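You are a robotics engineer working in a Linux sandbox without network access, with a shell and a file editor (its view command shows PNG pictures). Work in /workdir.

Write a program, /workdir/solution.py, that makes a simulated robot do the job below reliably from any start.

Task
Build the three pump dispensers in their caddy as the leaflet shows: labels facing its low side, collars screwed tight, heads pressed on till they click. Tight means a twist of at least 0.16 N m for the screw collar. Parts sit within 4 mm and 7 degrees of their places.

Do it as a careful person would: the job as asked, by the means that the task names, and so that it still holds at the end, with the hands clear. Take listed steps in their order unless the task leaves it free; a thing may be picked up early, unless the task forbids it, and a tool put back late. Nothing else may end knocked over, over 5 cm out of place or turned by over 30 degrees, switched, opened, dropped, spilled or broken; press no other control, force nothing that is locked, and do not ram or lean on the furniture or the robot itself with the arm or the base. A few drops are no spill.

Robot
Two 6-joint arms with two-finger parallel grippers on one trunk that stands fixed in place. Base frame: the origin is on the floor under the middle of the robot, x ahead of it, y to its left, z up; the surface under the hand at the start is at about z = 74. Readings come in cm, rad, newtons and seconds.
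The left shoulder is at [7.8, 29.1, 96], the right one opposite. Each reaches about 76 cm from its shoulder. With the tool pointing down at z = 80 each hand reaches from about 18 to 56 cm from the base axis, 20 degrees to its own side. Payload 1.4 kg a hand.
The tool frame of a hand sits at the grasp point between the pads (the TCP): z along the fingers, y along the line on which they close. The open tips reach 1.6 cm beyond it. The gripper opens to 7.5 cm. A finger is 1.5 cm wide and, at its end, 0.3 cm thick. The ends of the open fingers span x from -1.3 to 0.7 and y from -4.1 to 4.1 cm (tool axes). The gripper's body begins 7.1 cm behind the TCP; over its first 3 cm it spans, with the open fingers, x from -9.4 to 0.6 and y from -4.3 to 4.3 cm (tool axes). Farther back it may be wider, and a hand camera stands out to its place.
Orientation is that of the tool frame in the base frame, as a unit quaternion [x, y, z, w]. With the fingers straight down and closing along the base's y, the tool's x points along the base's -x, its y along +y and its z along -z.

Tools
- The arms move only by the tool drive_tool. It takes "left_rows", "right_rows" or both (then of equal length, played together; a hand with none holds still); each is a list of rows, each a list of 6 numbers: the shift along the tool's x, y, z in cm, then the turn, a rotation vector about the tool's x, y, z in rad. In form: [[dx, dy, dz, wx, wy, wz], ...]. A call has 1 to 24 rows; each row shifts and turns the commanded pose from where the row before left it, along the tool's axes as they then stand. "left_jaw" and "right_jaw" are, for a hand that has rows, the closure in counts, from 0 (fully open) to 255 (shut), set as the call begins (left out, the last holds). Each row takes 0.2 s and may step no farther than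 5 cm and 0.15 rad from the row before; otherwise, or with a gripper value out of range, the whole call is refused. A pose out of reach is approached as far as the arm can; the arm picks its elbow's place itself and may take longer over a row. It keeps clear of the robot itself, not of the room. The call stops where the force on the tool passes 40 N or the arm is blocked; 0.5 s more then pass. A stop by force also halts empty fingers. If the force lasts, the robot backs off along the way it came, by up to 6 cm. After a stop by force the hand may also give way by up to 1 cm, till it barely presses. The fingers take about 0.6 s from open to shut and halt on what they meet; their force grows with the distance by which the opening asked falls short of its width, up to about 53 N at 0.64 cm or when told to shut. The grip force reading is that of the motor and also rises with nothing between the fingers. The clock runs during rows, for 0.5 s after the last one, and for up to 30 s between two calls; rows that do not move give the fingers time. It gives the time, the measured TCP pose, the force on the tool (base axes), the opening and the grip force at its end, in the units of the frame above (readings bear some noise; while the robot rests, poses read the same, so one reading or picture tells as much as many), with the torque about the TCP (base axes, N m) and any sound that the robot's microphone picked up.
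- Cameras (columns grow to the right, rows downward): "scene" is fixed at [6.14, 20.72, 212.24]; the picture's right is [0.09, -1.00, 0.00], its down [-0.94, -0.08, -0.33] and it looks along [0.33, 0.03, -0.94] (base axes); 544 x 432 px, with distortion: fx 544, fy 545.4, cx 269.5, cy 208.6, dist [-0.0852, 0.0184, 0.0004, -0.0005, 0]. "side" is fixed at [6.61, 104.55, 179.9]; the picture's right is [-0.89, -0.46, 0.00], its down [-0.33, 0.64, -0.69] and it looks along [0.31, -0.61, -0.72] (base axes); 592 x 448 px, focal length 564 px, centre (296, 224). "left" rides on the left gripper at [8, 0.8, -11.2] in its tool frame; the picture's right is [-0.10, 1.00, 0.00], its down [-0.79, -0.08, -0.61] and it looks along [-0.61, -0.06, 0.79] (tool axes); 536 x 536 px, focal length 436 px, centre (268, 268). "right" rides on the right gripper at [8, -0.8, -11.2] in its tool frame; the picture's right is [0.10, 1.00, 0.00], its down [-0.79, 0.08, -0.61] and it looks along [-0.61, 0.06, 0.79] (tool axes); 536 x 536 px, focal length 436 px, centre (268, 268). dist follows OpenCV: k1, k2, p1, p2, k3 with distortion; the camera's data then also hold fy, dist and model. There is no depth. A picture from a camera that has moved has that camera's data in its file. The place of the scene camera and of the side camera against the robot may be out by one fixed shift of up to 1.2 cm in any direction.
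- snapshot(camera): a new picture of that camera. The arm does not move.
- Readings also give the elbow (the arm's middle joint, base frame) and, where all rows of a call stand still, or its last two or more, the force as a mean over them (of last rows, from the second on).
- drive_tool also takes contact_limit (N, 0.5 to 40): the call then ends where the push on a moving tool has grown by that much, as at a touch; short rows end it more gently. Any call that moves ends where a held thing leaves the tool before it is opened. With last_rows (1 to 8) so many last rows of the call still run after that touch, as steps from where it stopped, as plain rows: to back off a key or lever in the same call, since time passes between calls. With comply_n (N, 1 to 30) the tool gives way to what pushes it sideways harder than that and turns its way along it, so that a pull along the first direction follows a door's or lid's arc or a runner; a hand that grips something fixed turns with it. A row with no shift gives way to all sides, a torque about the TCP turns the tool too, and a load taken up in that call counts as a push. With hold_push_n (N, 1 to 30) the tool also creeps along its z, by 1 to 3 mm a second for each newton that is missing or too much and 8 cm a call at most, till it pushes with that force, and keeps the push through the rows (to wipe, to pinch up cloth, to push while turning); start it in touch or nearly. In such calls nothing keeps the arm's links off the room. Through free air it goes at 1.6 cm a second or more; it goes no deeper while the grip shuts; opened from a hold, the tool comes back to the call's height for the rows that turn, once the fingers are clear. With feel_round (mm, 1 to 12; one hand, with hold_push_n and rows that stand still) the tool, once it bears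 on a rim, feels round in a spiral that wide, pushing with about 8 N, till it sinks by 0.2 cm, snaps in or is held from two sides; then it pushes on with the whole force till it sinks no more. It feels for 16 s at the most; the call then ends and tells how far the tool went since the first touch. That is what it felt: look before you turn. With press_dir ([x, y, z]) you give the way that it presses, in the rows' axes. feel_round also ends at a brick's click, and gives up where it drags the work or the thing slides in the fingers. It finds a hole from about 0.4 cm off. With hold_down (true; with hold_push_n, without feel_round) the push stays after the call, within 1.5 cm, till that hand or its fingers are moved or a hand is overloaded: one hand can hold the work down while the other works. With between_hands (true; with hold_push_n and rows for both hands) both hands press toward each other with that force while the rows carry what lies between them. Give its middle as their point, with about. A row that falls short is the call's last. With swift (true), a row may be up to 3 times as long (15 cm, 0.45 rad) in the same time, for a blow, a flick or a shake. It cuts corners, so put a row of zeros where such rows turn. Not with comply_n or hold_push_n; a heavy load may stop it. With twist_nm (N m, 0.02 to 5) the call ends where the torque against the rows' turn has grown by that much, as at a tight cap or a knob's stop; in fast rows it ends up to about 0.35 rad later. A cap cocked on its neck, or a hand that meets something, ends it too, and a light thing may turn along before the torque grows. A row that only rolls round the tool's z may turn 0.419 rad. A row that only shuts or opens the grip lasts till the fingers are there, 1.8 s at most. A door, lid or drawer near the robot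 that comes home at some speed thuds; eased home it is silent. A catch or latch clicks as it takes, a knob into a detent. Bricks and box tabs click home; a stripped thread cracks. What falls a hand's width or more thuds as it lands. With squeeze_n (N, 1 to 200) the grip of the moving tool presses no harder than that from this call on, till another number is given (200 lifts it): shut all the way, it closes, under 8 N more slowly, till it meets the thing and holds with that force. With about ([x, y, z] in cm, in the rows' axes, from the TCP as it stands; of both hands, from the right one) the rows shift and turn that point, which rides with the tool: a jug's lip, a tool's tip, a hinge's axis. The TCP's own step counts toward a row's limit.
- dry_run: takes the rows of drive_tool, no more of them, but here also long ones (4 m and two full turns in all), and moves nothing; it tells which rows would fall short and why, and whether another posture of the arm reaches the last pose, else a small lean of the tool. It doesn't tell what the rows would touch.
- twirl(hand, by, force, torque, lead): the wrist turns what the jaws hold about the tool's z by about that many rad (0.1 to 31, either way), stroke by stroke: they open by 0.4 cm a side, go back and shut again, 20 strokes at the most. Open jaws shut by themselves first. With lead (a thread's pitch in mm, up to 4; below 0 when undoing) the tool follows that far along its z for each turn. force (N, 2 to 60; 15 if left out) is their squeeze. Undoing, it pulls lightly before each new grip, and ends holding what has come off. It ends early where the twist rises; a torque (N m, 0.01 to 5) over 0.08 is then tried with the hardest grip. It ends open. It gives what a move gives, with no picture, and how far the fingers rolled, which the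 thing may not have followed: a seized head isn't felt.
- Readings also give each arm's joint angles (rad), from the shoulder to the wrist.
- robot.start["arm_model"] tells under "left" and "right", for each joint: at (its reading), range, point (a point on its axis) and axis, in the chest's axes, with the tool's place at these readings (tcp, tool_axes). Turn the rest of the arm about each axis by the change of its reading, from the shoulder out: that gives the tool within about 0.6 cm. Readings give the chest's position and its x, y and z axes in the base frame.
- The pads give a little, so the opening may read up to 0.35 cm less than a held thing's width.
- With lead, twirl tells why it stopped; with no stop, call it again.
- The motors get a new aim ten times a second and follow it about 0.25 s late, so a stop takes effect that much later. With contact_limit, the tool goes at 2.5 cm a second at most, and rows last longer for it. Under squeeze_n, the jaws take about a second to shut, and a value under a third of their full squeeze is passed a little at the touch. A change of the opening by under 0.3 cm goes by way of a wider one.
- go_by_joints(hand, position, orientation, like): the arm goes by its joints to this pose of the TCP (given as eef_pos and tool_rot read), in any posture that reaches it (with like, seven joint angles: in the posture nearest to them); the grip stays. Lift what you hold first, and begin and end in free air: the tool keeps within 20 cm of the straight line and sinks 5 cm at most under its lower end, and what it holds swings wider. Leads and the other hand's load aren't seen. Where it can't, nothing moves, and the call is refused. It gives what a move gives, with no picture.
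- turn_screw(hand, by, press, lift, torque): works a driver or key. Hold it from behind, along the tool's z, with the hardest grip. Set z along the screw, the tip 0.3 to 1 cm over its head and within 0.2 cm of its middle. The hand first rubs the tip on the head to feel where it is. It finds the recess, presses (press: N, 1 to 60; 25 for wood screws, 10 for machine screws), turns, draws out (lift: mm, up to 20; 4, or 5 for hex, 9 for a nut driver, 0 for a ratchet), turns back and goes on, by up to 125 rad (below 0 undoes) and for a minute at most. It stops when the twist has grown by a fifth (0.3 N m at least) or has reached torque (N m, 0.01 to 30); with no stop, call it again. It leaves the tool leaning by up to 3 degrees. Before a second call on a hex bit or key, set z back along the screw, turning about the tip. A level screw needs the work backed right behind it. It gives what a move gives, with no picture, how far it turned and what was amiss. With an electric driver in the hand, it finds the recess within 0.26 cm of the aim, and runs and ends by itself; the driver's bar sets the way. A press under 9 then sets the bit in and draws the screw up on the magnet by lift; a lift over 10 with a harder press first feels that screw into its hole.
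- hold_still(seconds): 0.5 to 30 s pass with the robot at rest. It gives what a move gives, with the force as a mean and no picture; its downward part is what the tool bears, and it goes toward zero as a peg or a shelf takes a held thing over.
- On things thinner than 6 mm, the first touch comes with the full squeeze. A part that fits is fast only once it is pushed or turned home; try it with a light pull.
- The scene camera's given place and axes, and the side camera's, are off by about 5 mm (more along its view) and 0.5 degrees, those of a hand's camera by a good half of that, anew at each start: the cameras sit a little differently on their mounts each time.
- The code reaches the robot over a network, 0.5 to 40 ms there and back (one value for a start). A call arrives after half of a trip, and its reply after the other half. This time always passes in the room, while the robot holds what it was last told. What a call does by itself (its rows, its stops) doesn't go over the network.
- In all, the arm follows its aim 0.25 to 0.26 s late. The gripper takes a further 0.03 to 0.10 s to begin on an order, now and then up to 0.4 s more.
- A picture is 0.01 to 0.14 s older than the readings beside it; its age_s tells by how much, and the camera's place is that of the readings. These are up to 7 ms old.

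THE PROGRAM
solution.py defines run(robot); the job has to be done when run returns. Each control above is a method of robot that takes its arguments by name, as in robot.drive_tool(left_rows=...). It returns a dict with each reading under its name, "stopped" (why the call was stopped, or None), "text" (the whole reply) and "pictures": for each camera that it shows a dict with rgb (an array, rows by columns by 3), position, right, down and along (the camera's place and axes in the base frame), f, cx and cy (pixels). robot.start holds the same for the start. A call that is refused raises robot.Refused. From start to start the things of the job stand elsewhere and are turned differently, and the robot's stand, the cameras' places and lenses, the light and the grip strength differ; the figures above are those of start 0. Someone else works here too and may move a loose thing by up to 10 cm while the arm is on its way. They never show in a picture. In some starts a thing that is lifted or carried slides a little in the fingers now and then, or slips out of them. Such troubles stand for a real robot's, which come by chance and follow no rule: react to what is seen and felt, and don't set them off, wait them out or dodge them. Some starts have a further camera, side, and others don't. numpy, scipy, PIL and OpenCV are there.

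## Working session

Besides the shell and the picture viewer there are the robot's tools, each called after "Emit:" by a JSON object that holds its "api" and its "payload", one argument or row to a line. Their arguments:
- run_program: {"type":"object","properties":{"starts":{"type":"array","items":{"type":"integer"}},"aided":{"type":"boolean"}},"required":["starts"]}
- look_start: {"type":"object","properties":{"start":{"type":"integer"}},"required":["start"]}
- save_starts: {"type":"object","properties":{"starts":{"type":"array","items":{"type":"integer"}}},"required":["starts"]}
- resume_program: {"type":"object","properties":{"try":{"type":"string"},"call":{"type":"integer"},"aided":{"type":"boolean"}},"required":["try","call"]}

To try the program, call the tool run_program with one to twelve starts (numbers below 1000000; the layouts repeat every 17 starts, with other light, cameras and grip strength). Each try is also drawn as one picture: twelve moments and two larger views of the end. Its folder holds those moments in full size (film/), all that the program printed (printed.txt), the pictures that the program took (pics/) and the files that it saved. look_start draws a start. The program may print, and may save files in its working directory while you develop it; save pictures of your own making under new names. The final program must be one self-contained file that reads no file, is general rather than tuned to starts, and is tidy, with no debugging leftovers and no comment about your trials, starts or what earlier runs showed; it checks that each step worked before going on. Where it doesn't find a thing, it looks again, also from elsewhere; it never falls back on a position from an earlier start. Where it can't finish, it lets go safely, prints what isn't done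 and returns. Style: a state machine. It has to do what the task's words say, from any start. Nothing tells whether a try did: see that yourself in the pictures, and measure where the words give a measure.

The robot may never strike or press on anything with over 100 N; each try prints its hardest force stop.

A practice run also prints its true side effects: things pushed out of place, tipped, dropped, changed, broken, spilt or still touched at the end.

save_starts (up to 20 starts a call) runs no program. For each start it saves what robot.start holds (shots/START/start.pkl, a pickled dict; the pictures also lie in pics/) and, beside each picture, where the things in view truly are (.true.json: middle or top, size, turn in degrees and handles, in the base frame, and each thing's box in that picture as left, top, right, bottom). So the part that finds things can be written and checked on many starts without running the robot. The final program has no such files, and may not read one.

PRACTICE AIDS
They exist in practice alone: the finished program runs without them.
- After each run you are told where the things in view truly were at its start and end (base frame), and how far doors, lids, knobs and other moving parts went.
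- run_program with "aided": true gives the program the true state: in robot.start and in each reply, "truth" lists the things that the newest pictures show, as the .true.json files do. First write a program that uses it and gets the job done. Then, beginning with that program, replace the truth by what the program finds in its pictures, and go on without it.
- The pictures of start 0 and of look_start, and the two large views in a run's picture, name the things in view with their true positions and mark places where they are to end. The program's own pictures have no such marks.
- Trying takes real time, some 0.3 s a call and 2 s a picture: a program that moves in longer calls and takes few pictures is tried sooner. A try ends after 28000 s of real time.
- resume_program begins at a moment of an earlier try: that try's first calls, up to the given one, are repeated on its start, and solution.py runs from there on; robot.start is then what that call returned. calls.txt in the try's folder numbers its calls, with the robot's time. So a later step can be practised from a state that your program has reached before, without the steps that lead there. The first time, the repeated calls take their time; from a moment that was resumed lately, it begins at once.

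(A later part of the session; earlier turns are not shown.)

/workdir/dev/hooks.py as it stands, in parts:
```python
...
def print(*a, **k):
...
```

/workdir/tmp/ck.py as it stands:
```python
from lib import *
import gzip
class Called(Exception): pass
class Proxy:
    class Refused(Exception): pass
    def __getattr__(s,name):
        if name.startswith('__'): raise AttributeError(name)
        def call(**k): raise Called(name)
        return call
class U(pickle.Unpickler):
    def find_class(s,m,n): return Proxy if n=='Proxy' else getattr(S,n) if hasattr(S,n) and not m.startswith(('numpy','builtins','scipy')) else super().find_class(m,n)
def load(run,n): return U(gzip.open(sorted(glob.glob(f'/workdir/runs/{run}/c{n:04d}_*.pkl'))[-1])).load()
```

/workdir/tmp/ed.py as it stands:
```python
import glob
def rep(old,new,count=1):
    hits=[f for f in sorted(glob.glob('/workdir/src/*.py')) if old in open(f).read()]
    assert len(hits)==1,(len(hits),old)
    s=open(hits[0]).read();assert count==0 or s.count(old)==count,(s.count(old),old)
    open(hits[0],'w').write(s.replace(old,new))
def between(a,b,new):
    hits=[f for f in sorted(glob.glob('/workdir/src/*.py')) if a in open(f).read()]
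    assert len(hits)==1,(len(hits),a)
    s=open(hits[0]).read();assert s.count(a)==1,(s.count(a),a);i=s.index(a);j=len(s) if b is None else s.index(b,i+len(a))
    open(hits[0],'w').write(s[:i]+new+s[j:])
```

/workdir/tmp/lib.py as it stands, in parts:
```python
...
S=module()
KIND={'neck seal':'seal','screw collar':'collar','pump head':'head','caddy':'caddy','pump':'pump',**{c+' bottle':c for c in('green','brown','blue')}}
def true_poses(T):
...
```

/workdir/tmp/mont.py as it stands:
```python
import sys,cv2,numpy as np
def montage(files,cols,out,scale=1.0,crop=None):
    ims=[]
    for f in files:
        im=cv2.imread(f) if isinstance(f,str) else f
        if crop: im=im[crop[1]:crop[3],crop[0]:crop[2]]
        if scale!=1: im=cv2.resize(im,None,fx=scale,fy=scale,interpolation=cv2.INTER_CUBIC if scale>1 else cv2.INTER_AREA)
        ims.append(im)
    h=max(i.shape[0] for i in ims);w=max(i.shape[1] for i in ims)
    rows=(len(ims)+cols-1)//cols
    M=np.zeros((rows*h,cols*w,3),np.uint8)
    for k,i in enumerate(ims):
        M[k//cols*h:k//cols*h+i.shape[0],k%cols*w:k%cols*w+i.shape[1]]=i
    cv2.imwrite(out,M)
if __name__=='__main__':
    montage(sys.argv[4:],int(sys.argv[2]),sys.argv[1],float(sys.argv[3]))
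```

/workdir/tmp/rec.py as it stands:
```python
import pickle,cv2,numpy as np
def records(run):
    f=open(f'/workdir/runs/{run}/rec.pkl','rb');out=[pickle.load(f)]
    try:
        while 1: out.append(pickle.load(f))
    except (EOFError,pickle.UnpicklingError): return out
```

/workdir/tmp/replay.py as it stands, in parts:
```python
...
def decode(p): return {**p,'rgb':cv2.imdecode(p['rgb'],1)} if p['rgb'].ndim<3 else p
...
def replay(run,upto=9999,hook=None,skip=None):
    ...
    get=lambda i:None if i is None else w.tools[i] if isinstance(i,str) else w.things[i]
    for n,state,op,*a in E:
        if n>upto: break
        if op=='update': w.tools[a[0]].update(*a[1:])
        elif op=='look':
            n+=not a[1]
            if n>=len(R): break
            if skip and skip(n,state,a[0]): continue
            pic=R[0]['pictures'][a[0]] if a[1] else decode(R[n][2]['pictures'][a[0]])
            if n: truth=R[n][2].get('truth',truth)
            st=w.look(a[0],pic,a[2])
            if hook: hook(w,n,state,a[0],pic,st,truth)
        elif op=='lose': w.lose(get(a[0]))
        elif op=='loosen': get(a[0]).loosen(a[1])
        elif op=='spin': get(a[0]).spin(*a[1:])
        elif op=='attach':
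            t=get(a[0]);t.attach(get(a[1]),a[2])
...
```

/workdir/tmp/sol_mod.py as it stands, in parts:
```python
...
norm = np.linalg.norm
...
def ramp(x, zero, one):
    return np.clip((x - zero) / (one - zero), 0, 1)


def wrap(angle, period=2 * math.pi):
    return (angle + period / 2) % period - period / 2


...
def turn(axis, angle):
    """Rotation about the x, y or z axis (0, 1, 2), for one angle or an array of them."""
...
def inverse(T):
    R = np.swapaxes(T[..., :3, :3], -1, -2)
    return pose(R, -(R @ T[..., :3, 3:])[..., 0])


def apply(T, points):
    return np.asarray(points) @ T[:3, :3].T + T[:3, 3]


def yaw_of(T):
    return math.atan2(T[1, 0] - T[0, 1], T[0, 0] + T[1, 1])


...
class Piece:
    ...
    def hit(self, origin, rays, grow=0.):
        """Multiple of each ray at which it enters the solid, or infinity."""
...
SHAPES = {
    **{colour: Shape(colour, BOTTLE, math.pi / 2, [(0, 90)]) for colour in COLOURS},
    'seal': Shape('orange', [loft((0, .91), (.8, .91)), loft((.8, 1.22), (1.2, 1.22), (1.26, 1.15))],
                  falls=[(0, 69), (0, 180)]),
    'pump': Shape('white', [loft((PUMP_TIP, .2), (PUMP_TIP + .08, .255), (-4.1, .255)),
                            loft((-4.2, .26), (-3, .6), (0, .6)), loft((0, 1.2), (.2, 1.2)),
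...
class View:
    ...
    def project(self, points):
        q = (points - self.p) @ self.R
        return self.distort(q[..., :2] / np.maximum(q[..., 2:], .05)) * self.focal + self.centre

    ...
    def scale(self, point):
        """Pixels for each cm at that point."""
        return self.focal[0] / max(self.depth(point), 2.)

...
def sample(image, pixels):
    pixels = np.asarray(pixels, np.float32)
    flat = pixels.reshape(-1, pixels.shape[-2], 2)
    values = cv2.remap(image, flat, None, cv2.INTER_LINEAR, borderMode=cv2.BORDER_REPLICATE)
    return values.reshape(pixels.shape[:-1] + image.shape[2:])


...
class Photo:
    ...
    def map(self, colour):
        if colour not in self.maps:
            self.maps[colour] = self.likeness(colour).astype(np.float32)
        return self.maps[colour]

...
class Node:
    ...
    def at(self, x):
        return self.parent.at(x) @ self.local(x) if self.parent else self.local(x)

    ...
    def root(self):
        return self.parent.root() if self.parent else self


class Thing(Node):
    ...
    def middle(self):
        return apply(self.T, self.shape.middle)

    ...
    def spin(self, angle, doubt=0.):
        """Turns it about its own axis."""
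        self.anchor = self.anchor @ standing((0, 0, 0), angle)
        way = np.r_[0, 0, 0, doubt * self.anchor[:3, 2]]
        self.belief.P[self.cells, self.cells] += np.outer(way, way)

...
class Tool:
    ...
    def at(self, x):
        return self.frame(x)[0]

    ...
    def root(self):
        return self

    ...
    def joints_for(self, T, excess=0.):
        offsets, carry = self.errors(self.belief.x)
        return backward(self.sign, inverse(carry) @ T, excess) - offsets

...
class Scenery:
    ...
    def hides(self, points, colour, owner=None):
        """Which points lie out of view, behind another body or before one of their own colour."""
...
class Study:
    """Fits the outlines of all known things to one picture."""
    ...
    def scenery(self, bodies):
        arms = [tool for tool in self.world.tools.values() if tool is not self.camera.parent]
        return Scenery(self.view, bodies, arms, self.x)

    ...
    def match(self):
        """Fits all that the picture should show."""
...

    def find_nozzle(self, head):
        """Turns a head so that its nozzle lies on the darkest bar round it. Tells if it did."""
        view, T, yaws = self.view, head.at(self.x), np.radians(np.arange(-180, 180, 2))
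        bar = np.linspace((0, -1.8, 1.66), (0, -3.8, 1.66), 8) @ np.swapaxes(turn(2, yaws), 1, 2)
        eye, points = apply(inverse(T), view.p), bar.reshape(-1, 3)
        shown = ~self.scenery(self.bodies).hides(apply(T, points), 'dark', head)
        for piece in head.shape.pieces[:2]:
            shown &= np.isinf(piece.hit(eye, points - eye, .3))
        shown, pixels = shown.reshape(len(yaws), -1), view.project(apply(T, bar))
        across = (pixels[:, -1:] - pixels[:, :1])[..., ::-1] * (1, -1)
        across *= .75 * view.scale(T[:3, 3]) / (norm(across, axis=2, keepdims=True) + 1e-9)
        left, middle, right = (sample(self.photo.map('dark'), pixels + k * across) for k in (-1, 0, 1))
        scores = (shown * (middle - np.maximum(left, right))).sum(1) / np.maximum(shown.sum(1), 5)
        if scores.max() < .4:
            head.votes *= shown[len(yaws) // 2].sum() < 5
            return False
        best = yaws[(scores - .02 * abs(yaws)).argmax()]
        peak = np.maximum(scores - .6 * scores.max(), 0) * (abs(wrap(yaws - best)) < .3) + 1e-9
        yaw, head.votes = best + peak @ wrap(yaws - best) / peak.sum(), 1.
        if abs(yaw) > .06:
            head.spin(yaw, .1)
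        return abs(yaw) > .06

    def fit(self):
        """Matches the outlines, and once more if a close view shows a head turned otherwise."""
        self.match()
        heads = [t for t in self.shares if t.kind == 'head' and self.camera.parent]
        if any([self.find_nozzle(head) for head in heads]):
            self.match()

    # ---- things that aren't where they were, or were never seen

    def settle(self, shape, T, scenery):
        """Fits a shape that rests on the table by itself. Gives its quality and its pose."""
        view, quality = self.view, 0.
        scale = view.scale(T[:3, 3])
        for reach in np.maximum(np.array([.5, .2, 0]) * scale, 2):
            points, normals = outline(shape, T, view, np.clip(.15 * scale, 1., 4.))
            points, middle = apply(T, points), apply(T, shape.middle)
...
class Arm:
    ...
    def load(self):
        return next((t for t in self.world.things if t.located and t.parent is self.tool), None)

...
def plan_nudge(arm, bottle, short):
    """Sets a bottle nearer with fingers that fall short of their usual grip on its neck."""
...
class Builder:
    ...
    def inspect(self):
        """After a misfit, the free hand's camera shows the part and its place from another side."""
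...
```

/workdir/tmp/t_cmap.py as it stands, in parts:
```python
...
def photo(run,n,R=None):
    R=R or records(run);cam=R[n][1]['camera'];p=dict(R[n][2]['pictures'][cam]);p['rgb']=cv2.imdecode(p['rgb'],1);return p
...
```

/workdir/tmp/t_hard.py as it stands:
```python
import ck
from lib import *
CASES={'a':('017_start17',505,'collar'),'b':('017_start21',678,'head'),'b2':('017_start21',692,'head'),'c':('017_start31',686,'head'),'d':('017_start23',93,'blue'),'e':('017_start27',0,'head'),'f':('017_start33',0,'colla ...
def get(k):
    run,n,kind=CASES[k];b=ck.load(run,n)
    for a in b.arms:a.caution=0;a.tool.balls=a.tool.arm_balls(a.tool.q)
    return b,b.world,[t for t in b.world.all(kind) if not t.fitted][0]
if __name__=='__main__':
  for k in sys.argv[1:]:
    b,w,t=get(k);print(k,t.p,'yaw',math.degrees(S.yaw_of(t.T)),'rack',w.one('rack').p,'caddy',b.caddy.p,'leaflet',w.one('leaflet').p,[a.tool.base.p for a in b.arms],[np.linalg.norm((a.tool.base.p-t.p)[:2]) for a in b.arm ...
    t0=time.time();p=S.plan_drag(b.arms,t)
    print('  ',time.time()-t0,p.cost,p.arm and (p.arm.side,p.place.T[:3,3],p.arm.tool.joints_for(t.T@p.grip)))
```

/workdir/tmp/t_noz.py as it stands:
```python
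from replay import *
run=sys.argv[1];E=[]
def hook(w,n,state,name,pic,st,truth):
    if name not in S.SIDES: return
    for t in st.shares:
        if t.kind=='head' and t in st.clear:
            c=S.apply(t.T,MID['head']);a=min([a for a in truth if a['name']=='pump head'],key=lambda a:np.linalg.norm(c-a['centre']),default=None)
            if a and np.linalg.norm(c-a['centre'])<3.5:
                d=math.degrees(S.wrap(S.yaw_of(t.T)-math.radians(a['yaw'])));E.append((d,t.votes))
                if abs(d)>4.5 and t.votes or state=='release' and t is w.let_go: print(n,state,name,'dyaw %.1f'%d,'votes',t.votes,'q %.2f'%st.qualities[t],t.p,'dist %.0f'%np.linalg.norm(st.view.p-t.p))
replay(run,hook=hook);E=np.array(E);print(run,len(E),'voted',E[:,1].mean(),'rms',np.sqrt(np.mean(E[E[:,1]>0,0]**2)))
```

View /workdir/tmp/m.png

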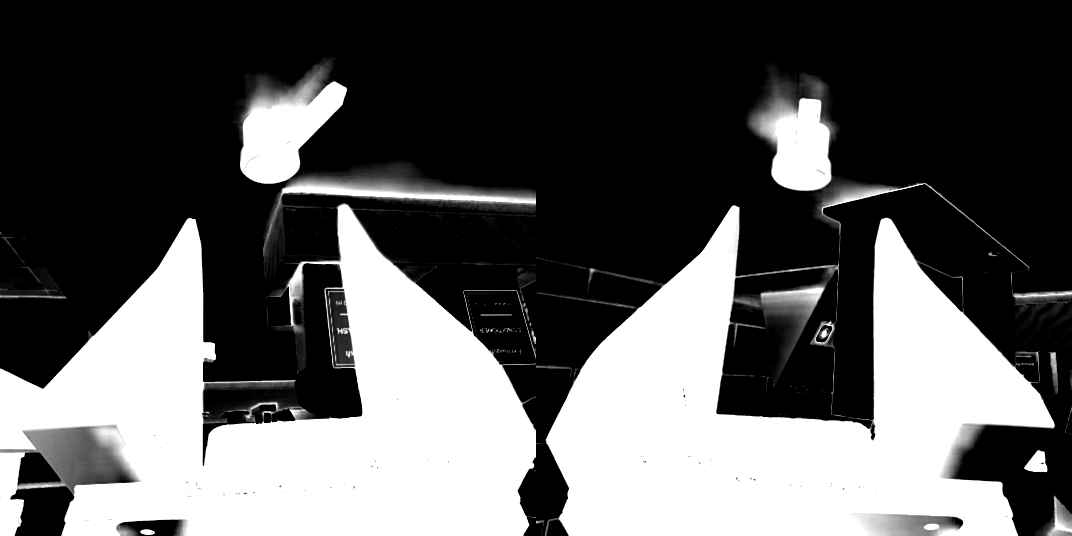

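```bash
cd /workdir/tmp && cat > t_noz3.py <<'E'
from replay import *
import inspect,textwrap
src=textwrap.dedent(inspect.getsource(S.Study.find_nozzle)).replace("    if scores.max() < .4:","    k=scores.argmax();print('  best',k*2-180,scores[k],shown[k]*1,middle[k],left[k],right[k]);print(scores[::5]);print(shown.sum(1)[::5])\n    if scores.max() < .4:")
exec(src,S.__dict__);S.Study.find_nozzle=S.find_nozzle
run=sys.argv[1];R=records(run)
for n in map(int,sys.argv[2:]):
    w=pickle.load(open('w%d.pkl'%n,'rb'));name=R[n][1]['camera'];pic=decode(R[n][2]['pictures'][name])
    st=S.Study(w,name,pic);st.match()
    for t in list(st.shares):
        if t.kind=='head' and st.qualities.get(t,0)<.9:
            y=S.yaw_of(t.T);r=st.find_nozzle(t);print(n,t.p,round(math.degrees(y)),r,round(math.degrees(S.yaw_of(t.T))),t.votes)
E
export OMP_NUM_THREADS=1 OPENBLAS_NUM_THREADS=1; python t_noz3.py 017_start26 639 719
```

```text
  best 4 0.655552864074707 [0 1 1 1 1 1 1 1] [0.09 0.31 0.51 0.69 0.84 0.99 1.   1.  ] [1.   0.28 0.   0.   0.   0.   0.   0.12] [0.   0.   0.   0.01 0.   0.09 0.14 0.24]
[-0.13 -0.05  0.    0.    0.    0.    0.    0.    0.    0.    0.    0.    0.   -0.16 -0.1  -0.19 -0.52  0.02  0.64  0.45 -0.31 -0.87 -0.43 -0.13 -0.13 -0.26 -0.61 -0.81  0.    0.18 -0.13 -0.14 -0.02
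 -0.04 -0.11 -0.06]
[7 8 8 8 8 8 8 8 8 7 7 6 6 5 5 5 5 6 6 7 7 8 8 8 8 8 8 8 7 6 4 3 2 2 3 5]
639 [34.86 30.43 74.01] 51 False 51 1.0
  best 4 0.47981739044189453 [0 0 1 1 1 1 1 1] [0.07 0.19 0.29 0.4  0.51 0.64 0.77 0.92] [0.25 0.41 0.63 0.01 0.   0.   0.   0.  ] [0.   0.   0.   0.   0.   0.   0.   0.01]
[-0.44 -0.24 -0.04  0.    0.    0.    0.    0.    0.    0.    0.    0.    0.    0.   -0.12 -0.12  0.05  0.27  0.46  0.32  0.12 -0.26 -0.46 -0.6  -0.12 -0.03 -0.   -0.01 -0.07 -0.09 -0.03  0.    0.
  0.02 -0.04 -0.49]
[7 8 8 8 8 8 8 8 7 6 5 4 3 3 3 3 4 5 6 7 7 8 8 8 8 8 8 7 6 4 1 0 0 1 4 6]
719 [ 53.79 -20.5   73.99] -179 False -179 1.0
```

```bash
cd /workdir/tmp && cat > t_noz4.py <<'E'
from replay import *
for run in sys.argv[1:]:
    D=[]
    def hook(w,n,state,name,pic,st,truth):
        if name not in S.SIDES: return
        for t in st.shares:
            if t.kind=='head':
                T=t.T;v=st.view
                def axis(a): return np.array(a['centre'])-S.turn(2,math.radians(a['yaw']))@(0,-1.55,1.1)
                a=min([a for a in truth if a['name']=='pump head'],key=lambda a:np.linalg.norm(T[:3,3]-axis(a)),default=None)
                if not a or np.linalg.norm(T[:3,3]-axis(a))>1.5: continue
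                yaws=np.radians(np.arange(-180,180,2));bar=np.linspace((0,-1.8,1.66),(0,-4,1.6),10)@np.swapaxes(S.turn(2,yaws),1,2)
                free=~st.scenery(st.bodies).hides(S.apply(T,bar.reshape(-1,3)),'dark',t)
                D.append(dict(n=n,state=state,T=T,view=v,light=(st.photo.light*100).clip(0,255).astype(np.uint8),dark=(st.photo.map('dark')*255).astype(np.uint8),free=free,d=S.wrap(math.radians(a['yaw'])-S.yaw_of(T)),q=st.qualities.get(t,0)))
    replay(run,hook=hook);pickle.dump(D,open('noz_%s.pkl'%run[-2:],'wb'));print(run,len(D),flush=True)
E
export OMP_NUM_THREADS=1 OPENBLAS_NUM_THREADS=1; (python t_noz4.py 017_start26 017_start17 > a.txt 2>&1 & sleep 2; python t_noz4.py 017_start33 017_start28 > b.txt 2>&1; wait); cat a.txt b.txt
cat > t_noz5.py <<'E'
from lib import *
yaws=np.radians(np.arange(-180,180,2));bar=np.linspace((0,-1.8,1.66),(0,-4,1.6),10)@np.swapaxes(S.turn(2,yaws),1,2)
D=[(f,d) for f in sorted(glob.glob('noz_*.pkl')) for d in pickle.load(open(f,'rb'))]
def score(d,lo,hi,den,off,grow):
    v,T=d['view'],d['T'];eye,pts=S.apply(S.inverse(T),v.p),bar.reshape(-1,3);shown=d['free'].copy()
    for pc in S.SHAPES['head'].pieces[:2]: shown&=np.isinf(pc.hit(eye,pts-eye,grow))
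    shown=shown.reshape(180,-1);px=v.project(S.apply(T,bar));ac=(px[:,-1:]-px[:,:1])[...,::-1]*(1,-1);ac*=off*v.scale(T[:3,3])/(np.linalg.norm(ac,axis=2,keepdims=True)+1e-9)
    l,m,r=(S.sample(d['light'].astype(np.float32)/100,px+k*ac)+.05 for k in(-1,0,1));dk=S.sample(d['dark'].astype(np.float32)/255,px)
    c=S.ramp(np.minimum(l,r)/m,lo,hi)*dk
    return (shown*c).sum(1)/np.maximum(shown.sum(1),den),shown
for par in [(1.2,2.2,4,.75,.2),(1.2,2.2,3,.7,.15),(1.3,2.6,4,.7,.15),(1.1,1.8,4,.7,.15)]:
    o=[]
    for f,d in D:
        s,sh=score(d,*par);best=yaws[(s-.02*abs(yaws)).argmax()];pk=np.maximum(s-.6*s.max(),0)*(abs(S.wrap(yaws-best))<.3)+1e-12
        y=best+pk@S.wrap(yaws-best)/pk.sum();o.append((s.max(),math.degrees(S.wrap(y-d['d'])),sh[int(round(math.degrees(d['d'])/2+90))%180].sum(),d['q'],d['n'],int(f[4:6])))
    o=np.array(o);print(par,len(o))
    for th in(.4,.5,.6,.7):
        k=o[:,0]>th;print('  th',th,'found',k.sum(),'bad',(abs(o[k,1])>6).sum(),'rms %.1f'%np.sqrt(np.mean(o[k&(abs(o[:,1])<6),1]**2)),'missed visible',((~k)&(o[:,2]>=6)).sum())
print(o[(o[:,0]>.5)&(abs(o[:,1])>6)])
E
python t_noz5.py
```

```text
017_start26 99
017_start17 42
017_start33 135
017_start28 79
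(1.2, 2.2, 4, 0.75, 0.2) 355
  th 0.4 found 256 bad 20 rms 2.3 missed visible 18
  th 0.5 found 238 bad 18 rms 2.3 missed visible 28
  th 0.6 found 234 bad 17 rms 2.3 missed visible 30
  th 0.7 found 224 bad 16 rms 2.3 missed visible 38
(1.2, 2.2, 3, 0.7, 0.15) 355
  th 0.4 found 260 bad 21 rms 2.2 missed visible 23
  th 0.5 found 244 bad 20 rms 2.2 missed visible 33
  th 0.6 found 235 bad 17 rms 2.2 missed visible 37
  th 0.7 found 220 bad 12 rms 2.3 missed visible 44
(1.3, 2.6, 4, 0.7, 0.15) 355
  th 0.4 found 236 bad 15 rms 2.7 missed visible 35
  th 0.5 found 218 bad 10 rms 2.8 missed visible 42
  th 0.6 found 207 bad 9 rms 2.8 missed visible 52
  th 0.7 found 195 bad 9 rms 2.7 missed visible 64
(1.1, 1.8, 4, 0.7, 0.15) 355
  th 0.4 found 273 bad 16 rms 2.3 missed visible 12
  th 0.5 found 253 bad 11 rms 2.3 missed visible 17
  th 0.6 found 246 bad 10 rms 2.3 missed visible 24
  th 0.7 found 236 bad 10 rms 2.3 missed visible 32
[[  0.94  -6.11  10.     0.91 456.    26.  ]
 [  0.99 160.93   0.     0.63 665.    26.  ]
 [  0.75 164.67   0.     0.64 667.    26.  ]
 [  0.56 -79.34   7.     0.57 689.    26.  ]
 [  1.     7.28   0.     0.95  94.    33.  ]
 [  0.75  10.37   0.     0.97  96.    33.  ]
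 [  1.     7.42  10.     0.8  740.    33.  ]
 [  0.96   7.32  10.     0.81 753.    33.  ]
 [  0.83  60.97   0.     0.52 803.    33.  ]
 [  0.98  77.31   0.     0.76 805.    33.  ]
 [  0.79  42.06   0.     0.67 808.    33.  ]]
```

```bash
cd /workdir && python tmp/mont.py tmp/m.png 4 0.8 runs/017_start26/o0665_left.jpg runs/017_start26/o0689_left.jpg runs/017_start33/o0740*.jpg runs/017_start33/o0803*.jpg; cd tmp; cat >> t_noz5.py <<'E'
print(o[(o[:,0]<.5)&(o[:,2]>=6)])
E
python t_noz5.py | tail -17
```

```text
[[  0.26  -0.37   6.     0.74 314.    17.  ]
 [  0.    -1.47  10.     0.87 280.    26.  ]
 [  0.35   0.     7.     0.51 687.    26.  ]
 [  0.29  -7.3    6.     0.83 338.    28.  ]
 [  0.46  -5.05   6.     0.82 346.    28.  ]
 [  0.07   8.53   6.     0.98 346.    28.  ]
 [  0.32  -7.37   9.     0.76 705.    28.  ]
 [  0.24  -0.27  10.     1.   727.    28.  ]
 [  0.17  -1.67  10.     1.   732.    28.  ]
 [  0.4    1.24   7.     0.88 214.    33.  ]
 [  0.48  -0.19   7.     0.88 216.    33.  ]
 [  0.47   0.79   8.     0.85 221.    33.  ]
 [  0.49  -5.52   6.     0.85 319.    33.  ]
 [  0.07  -1.06  10.     0.98 709.    33.  ]
 [  0.1   -4.45  10.     0.98 712.    33.  ]
 [  0.07   1.71   8.     0.98 722.    33.  ]
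 [  0.46   0.92   7.     0.95 764.    33.  ]]
```

View /workdir/tmp/m.png

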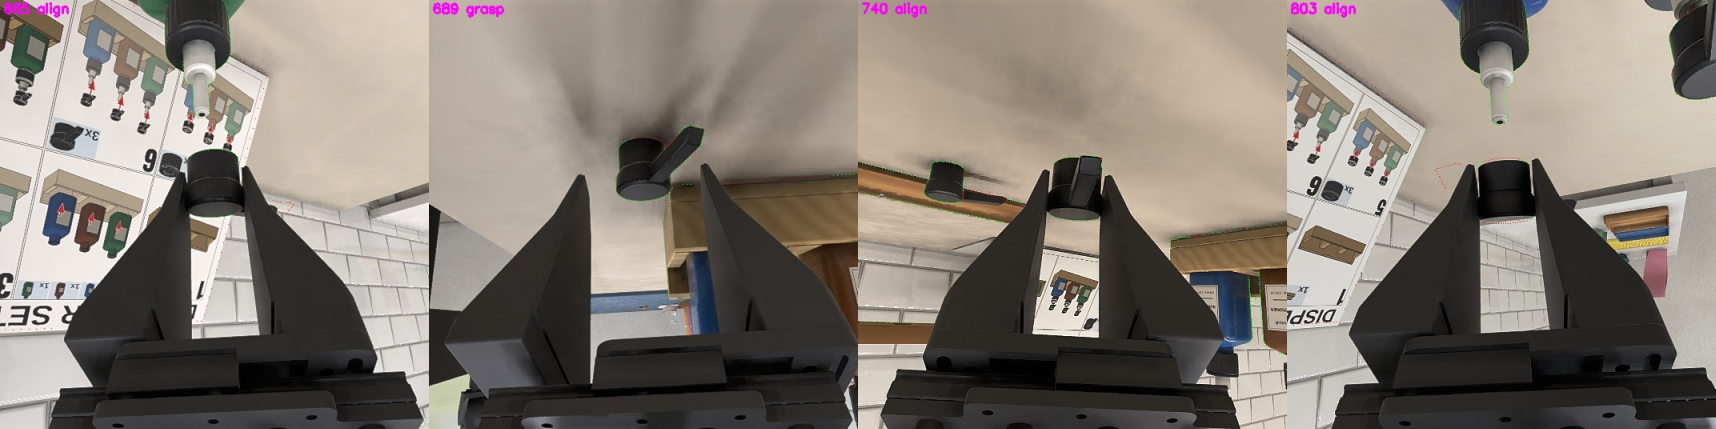

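```bash
cd /workdir/tmp && cat > t_noz5.py <<'E'
from lib import *
yaws=np.radians(np.arange(-180,180,2));bar=np.linspace((0,-1.8,1.66),(0,-4,1.6),10)@np.swapaxes(S.turn(2,yaws),1,2)
D=[(f,d) for f in sorted(glob.glob('noz_*.pkl')) for d in pickle.load(open(f,'rb')) if d['state'] not in('align','thread','centre') and not (d['state']=='grasp' and d['T'][2,3]>75)]
def score(d,lo,hi,den,half,grow,offs):
    v,T=d['view'],d['T'];eye,pts=S.apply(S.inverse(T),v.p),bar.reshape(-1,3);shown=d['free'].copy()
    for pc in S.SHAPES['head'].pieces[:2]: shown&=np.isinf(pc.hit(eye,pts-eye,grow))
    shown=shown.reshape(180,-1);px=v.project(S.apply(T,bar));ac=(px[:,-1:]-px[:,:1])[...,::-1]*(1,-1);ac/=(np.linalg.norm(ac,axis=2,keepdims=True)+1e-9)
    L=d['light'].astype(np.float32)/100;sc=v.scale(T[:3,3]);dk=S.sample(d['dark'].astype(np.float32)/255,px)
    f=[np.max([(S.sample(L,px+k*ac*(o*sc+half))+.05)/(S.sample(L,px+k*ac*(o*sc-half))+.05) for o in offs],0) for k in(-1,1)]
    c=S.ramp(np.minimum(*f),lo,hi)*dk
    return (shown*c).sum(1)/np.maximum(shown.sum(1),den),shown
for par in [(1.1,1.5,4,2,.15,(.3,.4,.5)),(1.15,1.7,4,2,.15,(.3,.4,.5)),(1.1,1.5,4,1.5,.15,(.3,.37,.44,.51)),(1.1,1.4,4,1.5,.15,(.33,.4,.47)),(1.1,1.5,4,2,.15,(.33,.45))]:
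    o=[]
    for f,d in D:
        s,sh=score(d,*par);best=yaws[(s-.02*abs(yaws)).argmax()];pk=np.maximum(s-.6*s.max(),0)*(abs(S.wrap(yaws-best))<.3)+1e-12
        y=best+pk@S.wrap(yaws-best)/pk.sum();o.append((s.max(),math.degrees(S.wrap(y-d['d'])),sh[int(round(math.degrees(d['d'])/2+90))%180].sum(),d['q'],d['n'],int(f[4:6]),d['view'].scale(d['T'][:3,3])))
    o=np.array(o);print(par,len(o))
    for th in(.4,.55,.7):
        k=o[:,0]>th;print('  th',th,'found',k.sum(),'bad',(abs(o[k,1])>6).sum(),'rms %.1f'%np.sqrt(np.mean(o[k&(abs(o[:,1])<6),1]**2)),'missed visible',((~k)&(o[:,2]>=6)).sum())
    if par[0:4]==(1.1,1.5,4,2) and len(par[5])==3: keep=o
o=keep;print(o[(o[:,0]>.5)&(abs(o[:,1])>6)]);print(o[(o[:,0]<.5)&(o[:,2]>=6)])
E
export OMP_NUM_THREADS=1 OPENBLAS_NUM_THREADS=1; python t_noz5.py
```

```text
(1.1, 1.5, 4, 2, 0.15, (0.3, 0.4, 0.5)) 174
  th 0.4 found 137 bad 2 rms 1.6 missed visible 6
  th 0.55 found 130 bad 1 rms 1.6 missed visible 7
  th 0.7 found 122 bad 0 rms 1.6 missed visible 12
(1.15, 1.7, 4, 2, 0.15, (0.3, 0.4, 0.5)) 174
  th 0.4 found 132 bad 2 rms 1.6 missed visible 8
  th 0.55 found 122 bad 1 rms 1.6 missed visible 13
  th 0.7 found 118 bad 1 rms 1.6 missed visible 16
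(1.1, 1.5, 4, 1.5, 0.15, (0.3, 0.37, 0.44, 0.51)) 174
  th 0.4 found 136 bad 1 rms 1.6 missed visible 7
  th 0.55 found 128 bad 0 rms 1.6 missed visible 8
  th 0.7 found 120 bad 0 rms 1.6 missed visible 13
(1.1, 1.4, 4, 1.5, 0.15, (0.33, 0.4, 0.47)) 174
  th 0.4 found 133 bad 1 rms 1.5 missed visible 9
  th 0.55 found 126 bad 0 rms 1.5 missed visible 10
  th 0.7 found 121 bad 0 rms 1.5 missed visible 12
(1.1, 1.5, 4, 2, 0.15, (0.33, 0.45)) 174
  th 0.4 found 132 bad 2 rms 1.6 missed visible 9
  th 0.55 found 126 bad 0 rms 1.6 missed visible 10
  th 0.7 found 119 bad 0 rms 1.6 missed visible 14
[[  0.6   -6.51   6.     0.85 319.    33.    11.32]]
[[  0.    -1.47  10.     0.87 280.    26.    17.21]
 [  0.31  -7.     6.     0.83 338.    28.    20.97]
 [  0.41  -1.05   6.     0.82 346.    28.    24.09]
 [  0.19   1.79   6.     0.98 346.    28.    13.34]
 [  0.17   1.47   9.     0.76 705.    28.    22.2 ]
 [  0.33  -1.94  10.     1.   732.    28.    21.19]
 [  0.06  -0.29   8.     0.98 722.    33.    23.04]]
```

```bash
cd /workdir/tmp && cat > e13.py <<'E'
from ed import *
between('    def find_nozzle','    # ---- things that aren','''    def nozzle_scores(self, head, yaws):
        """How well a dark bar with two sharp edges shows at each turn, and if it should show."""
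        view, T = self.view, head.at(self.x)
        bars = np.linspace((0, -1.8, 1.66), (0, -4, 1.6), 10) @ np.swapaxes(turn(2, yaws), 1, 2)
        eye, points = apply(inverse(T), view.p), bars.reshape(-1, 3)
        shown = ~self.scenery(self.bodies).hides(apply(T, points), 'dark', head)
        for piece in head.shape.pieces[:2]:
            shown &= np.isinf(piece.hit(eye, points - eye, .15))
        shown, pixels = shown.reshape(len(yaws), -1), view.project(apply(T, bars))
        across = (pixels[:, -1:] - pixels[:, :1])[..., ::-1] * (1, -1)
        across /= norm(across, axis=2, keepdims=True) + 1e-9
        widths = np.linspace(.3, .51, 4)[:, None, None, None] * view.scale(T[:3, 3])
        outer, inner = (sample(self.photo.light, [pixels + side * (widths + step) * across
                                                  for side in (1, -1)]) + .05 for step in (1.5, -1.5))
        bar = ramp((outer / inner).max(1).min(0), 1.1, 1.5) * sample(self.photo.map('dark'), pixels)
        return (shown * bar).sum(1) / np.maximum(shown.sum(1), 4), shown.sum(1) > 5

    def find_nozzle(self, head):
        """Turns a head the way in which its nozzle shows. Tells if it did."""
        yaws = wrap(np.radians(np.arange(0, 360, 2)))
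        scores, shown = self.nozzle_scores(head, yaws)
        if scores.max() < .55:
            head.votes = float(self.qualities.get(head, 0) > .8) if shown[0] else head.votes
            return False
        best = yaws[(scores - .02 * abs(yaws)).argmax()]
        peak = np.maximum(scores - .6 * scores.max(), 0) * (abs(wrap(yaws - best)) < .3)
        yaw, head.votes = best + peak @ wrap(yaws - best) / peak.sum(), 1.
        if abs(yaw) > .06:
            head.spin(yaw, .1)
        return abs(yaw) > .06

    def fit(self):
        """Matches the outlines, and once more if a close view shows a head turned otherwise."""
        self.match()
        heads = [t for t in self.shares if t.kind == 'head' and not isinstance(t.root(), Tool)]
        if self.camera.parent and any([self.find_nozzle(head) for head in heads]):
            self.match()

''')
E
python e13.py; export OMP_NUM_THREADS=1 OPENBLAS_NUM_THREADS=1; cat > t_nu.py <<'E'
from t_hard import *
b,w,t=get('d');print(t.p,[np.linalg.norm((a.tool.base.p-t.p)[:2]) for a in b.arms])
for s in(0,.5,.8,1.1):
    p=S.plan_nudge(b.arms[0],t,s);print(s,p.cost,b.arms[0].tool.joints_for(t.T@p.grip))
E
python t_nu.py; timeout 500 python t_noz.py 017_start26 | tail
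```

```text
[58.37 87.52 74.01] [np.float64(77.98683883026989), np.float64(128.66117961591036)]
0 inf [-0.78   nan   nan   nan  1.55 -0.9 ]
0.5 inf [-0.78   nan   nan   nan  1.55 -0.9 ]
0.8 inf [-0.78   nan   nan   nan  1.55 -0.9 ]
1.1 10.262305097568113 [-0.83  1.47  0.52 -0.2   1.53 -0.02]
660 grasp left dyaw 12.1 votes 1.0 q 0.74 [ 34.67 -11.18  75.85] dist 15
663 align left dyaw 14.4 votes 1.0 q 0.67 [48.17 19.67 96.08] dist 15
665 align left dyaw 12.9 votes 1.0 q 0.73 [55.61 22.87 94.33] dist 15
667 align left dyaw 12.2 votes 1.0 q 0.71 [56.07 22.79 93.3 ] dist 15
671 centre left dyaw 13.0 votes 1.0 q 0.74 [56.   22.87 91.79] dist 15
681 release left dyaw 5.3 votes 1.0 q 0.82 [56.16 22.9  90.85] dist 19
711 release left dyaw 0.2 votes 1.0 q 0.99 [48.19 22.67 90.73] dist 19
770 release left dyaw -0.1 votes 1.0 q 0.98 [40.46 22.33 90.63] dist 20
017_start26 96 voted 0.9791666666666666 rms 3.134831638101784
```

```bash
cd /workdir && ls && wc -l src/*.py && cat mk.sh && ls runs | tail -5
```

```text
dev
mk.sh
pics
runs
shots
solution.py
src
src_v17
src_v18
start0
tmp
   192 src/p1_geometry.py
   128 src/p2_shapes.py
   198 src/p3_vision.py
   245 src/p4_belief.py
   530 src/p5_world.py
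   356 src/p6_motion.py
   401 src/p7_plans.py
   718 src/p8_task.py
  2768 total
#!/bin/bash
# usage: mk.sh [extra files]  -> development build
cd /workdir; cat src/p*.py dev/hooks.py "$@" > solution.py; python -m py_compile solution.py && rm -rf __pycache__
017_start31
017_start32
017_start33
018_start33
019_start1
```

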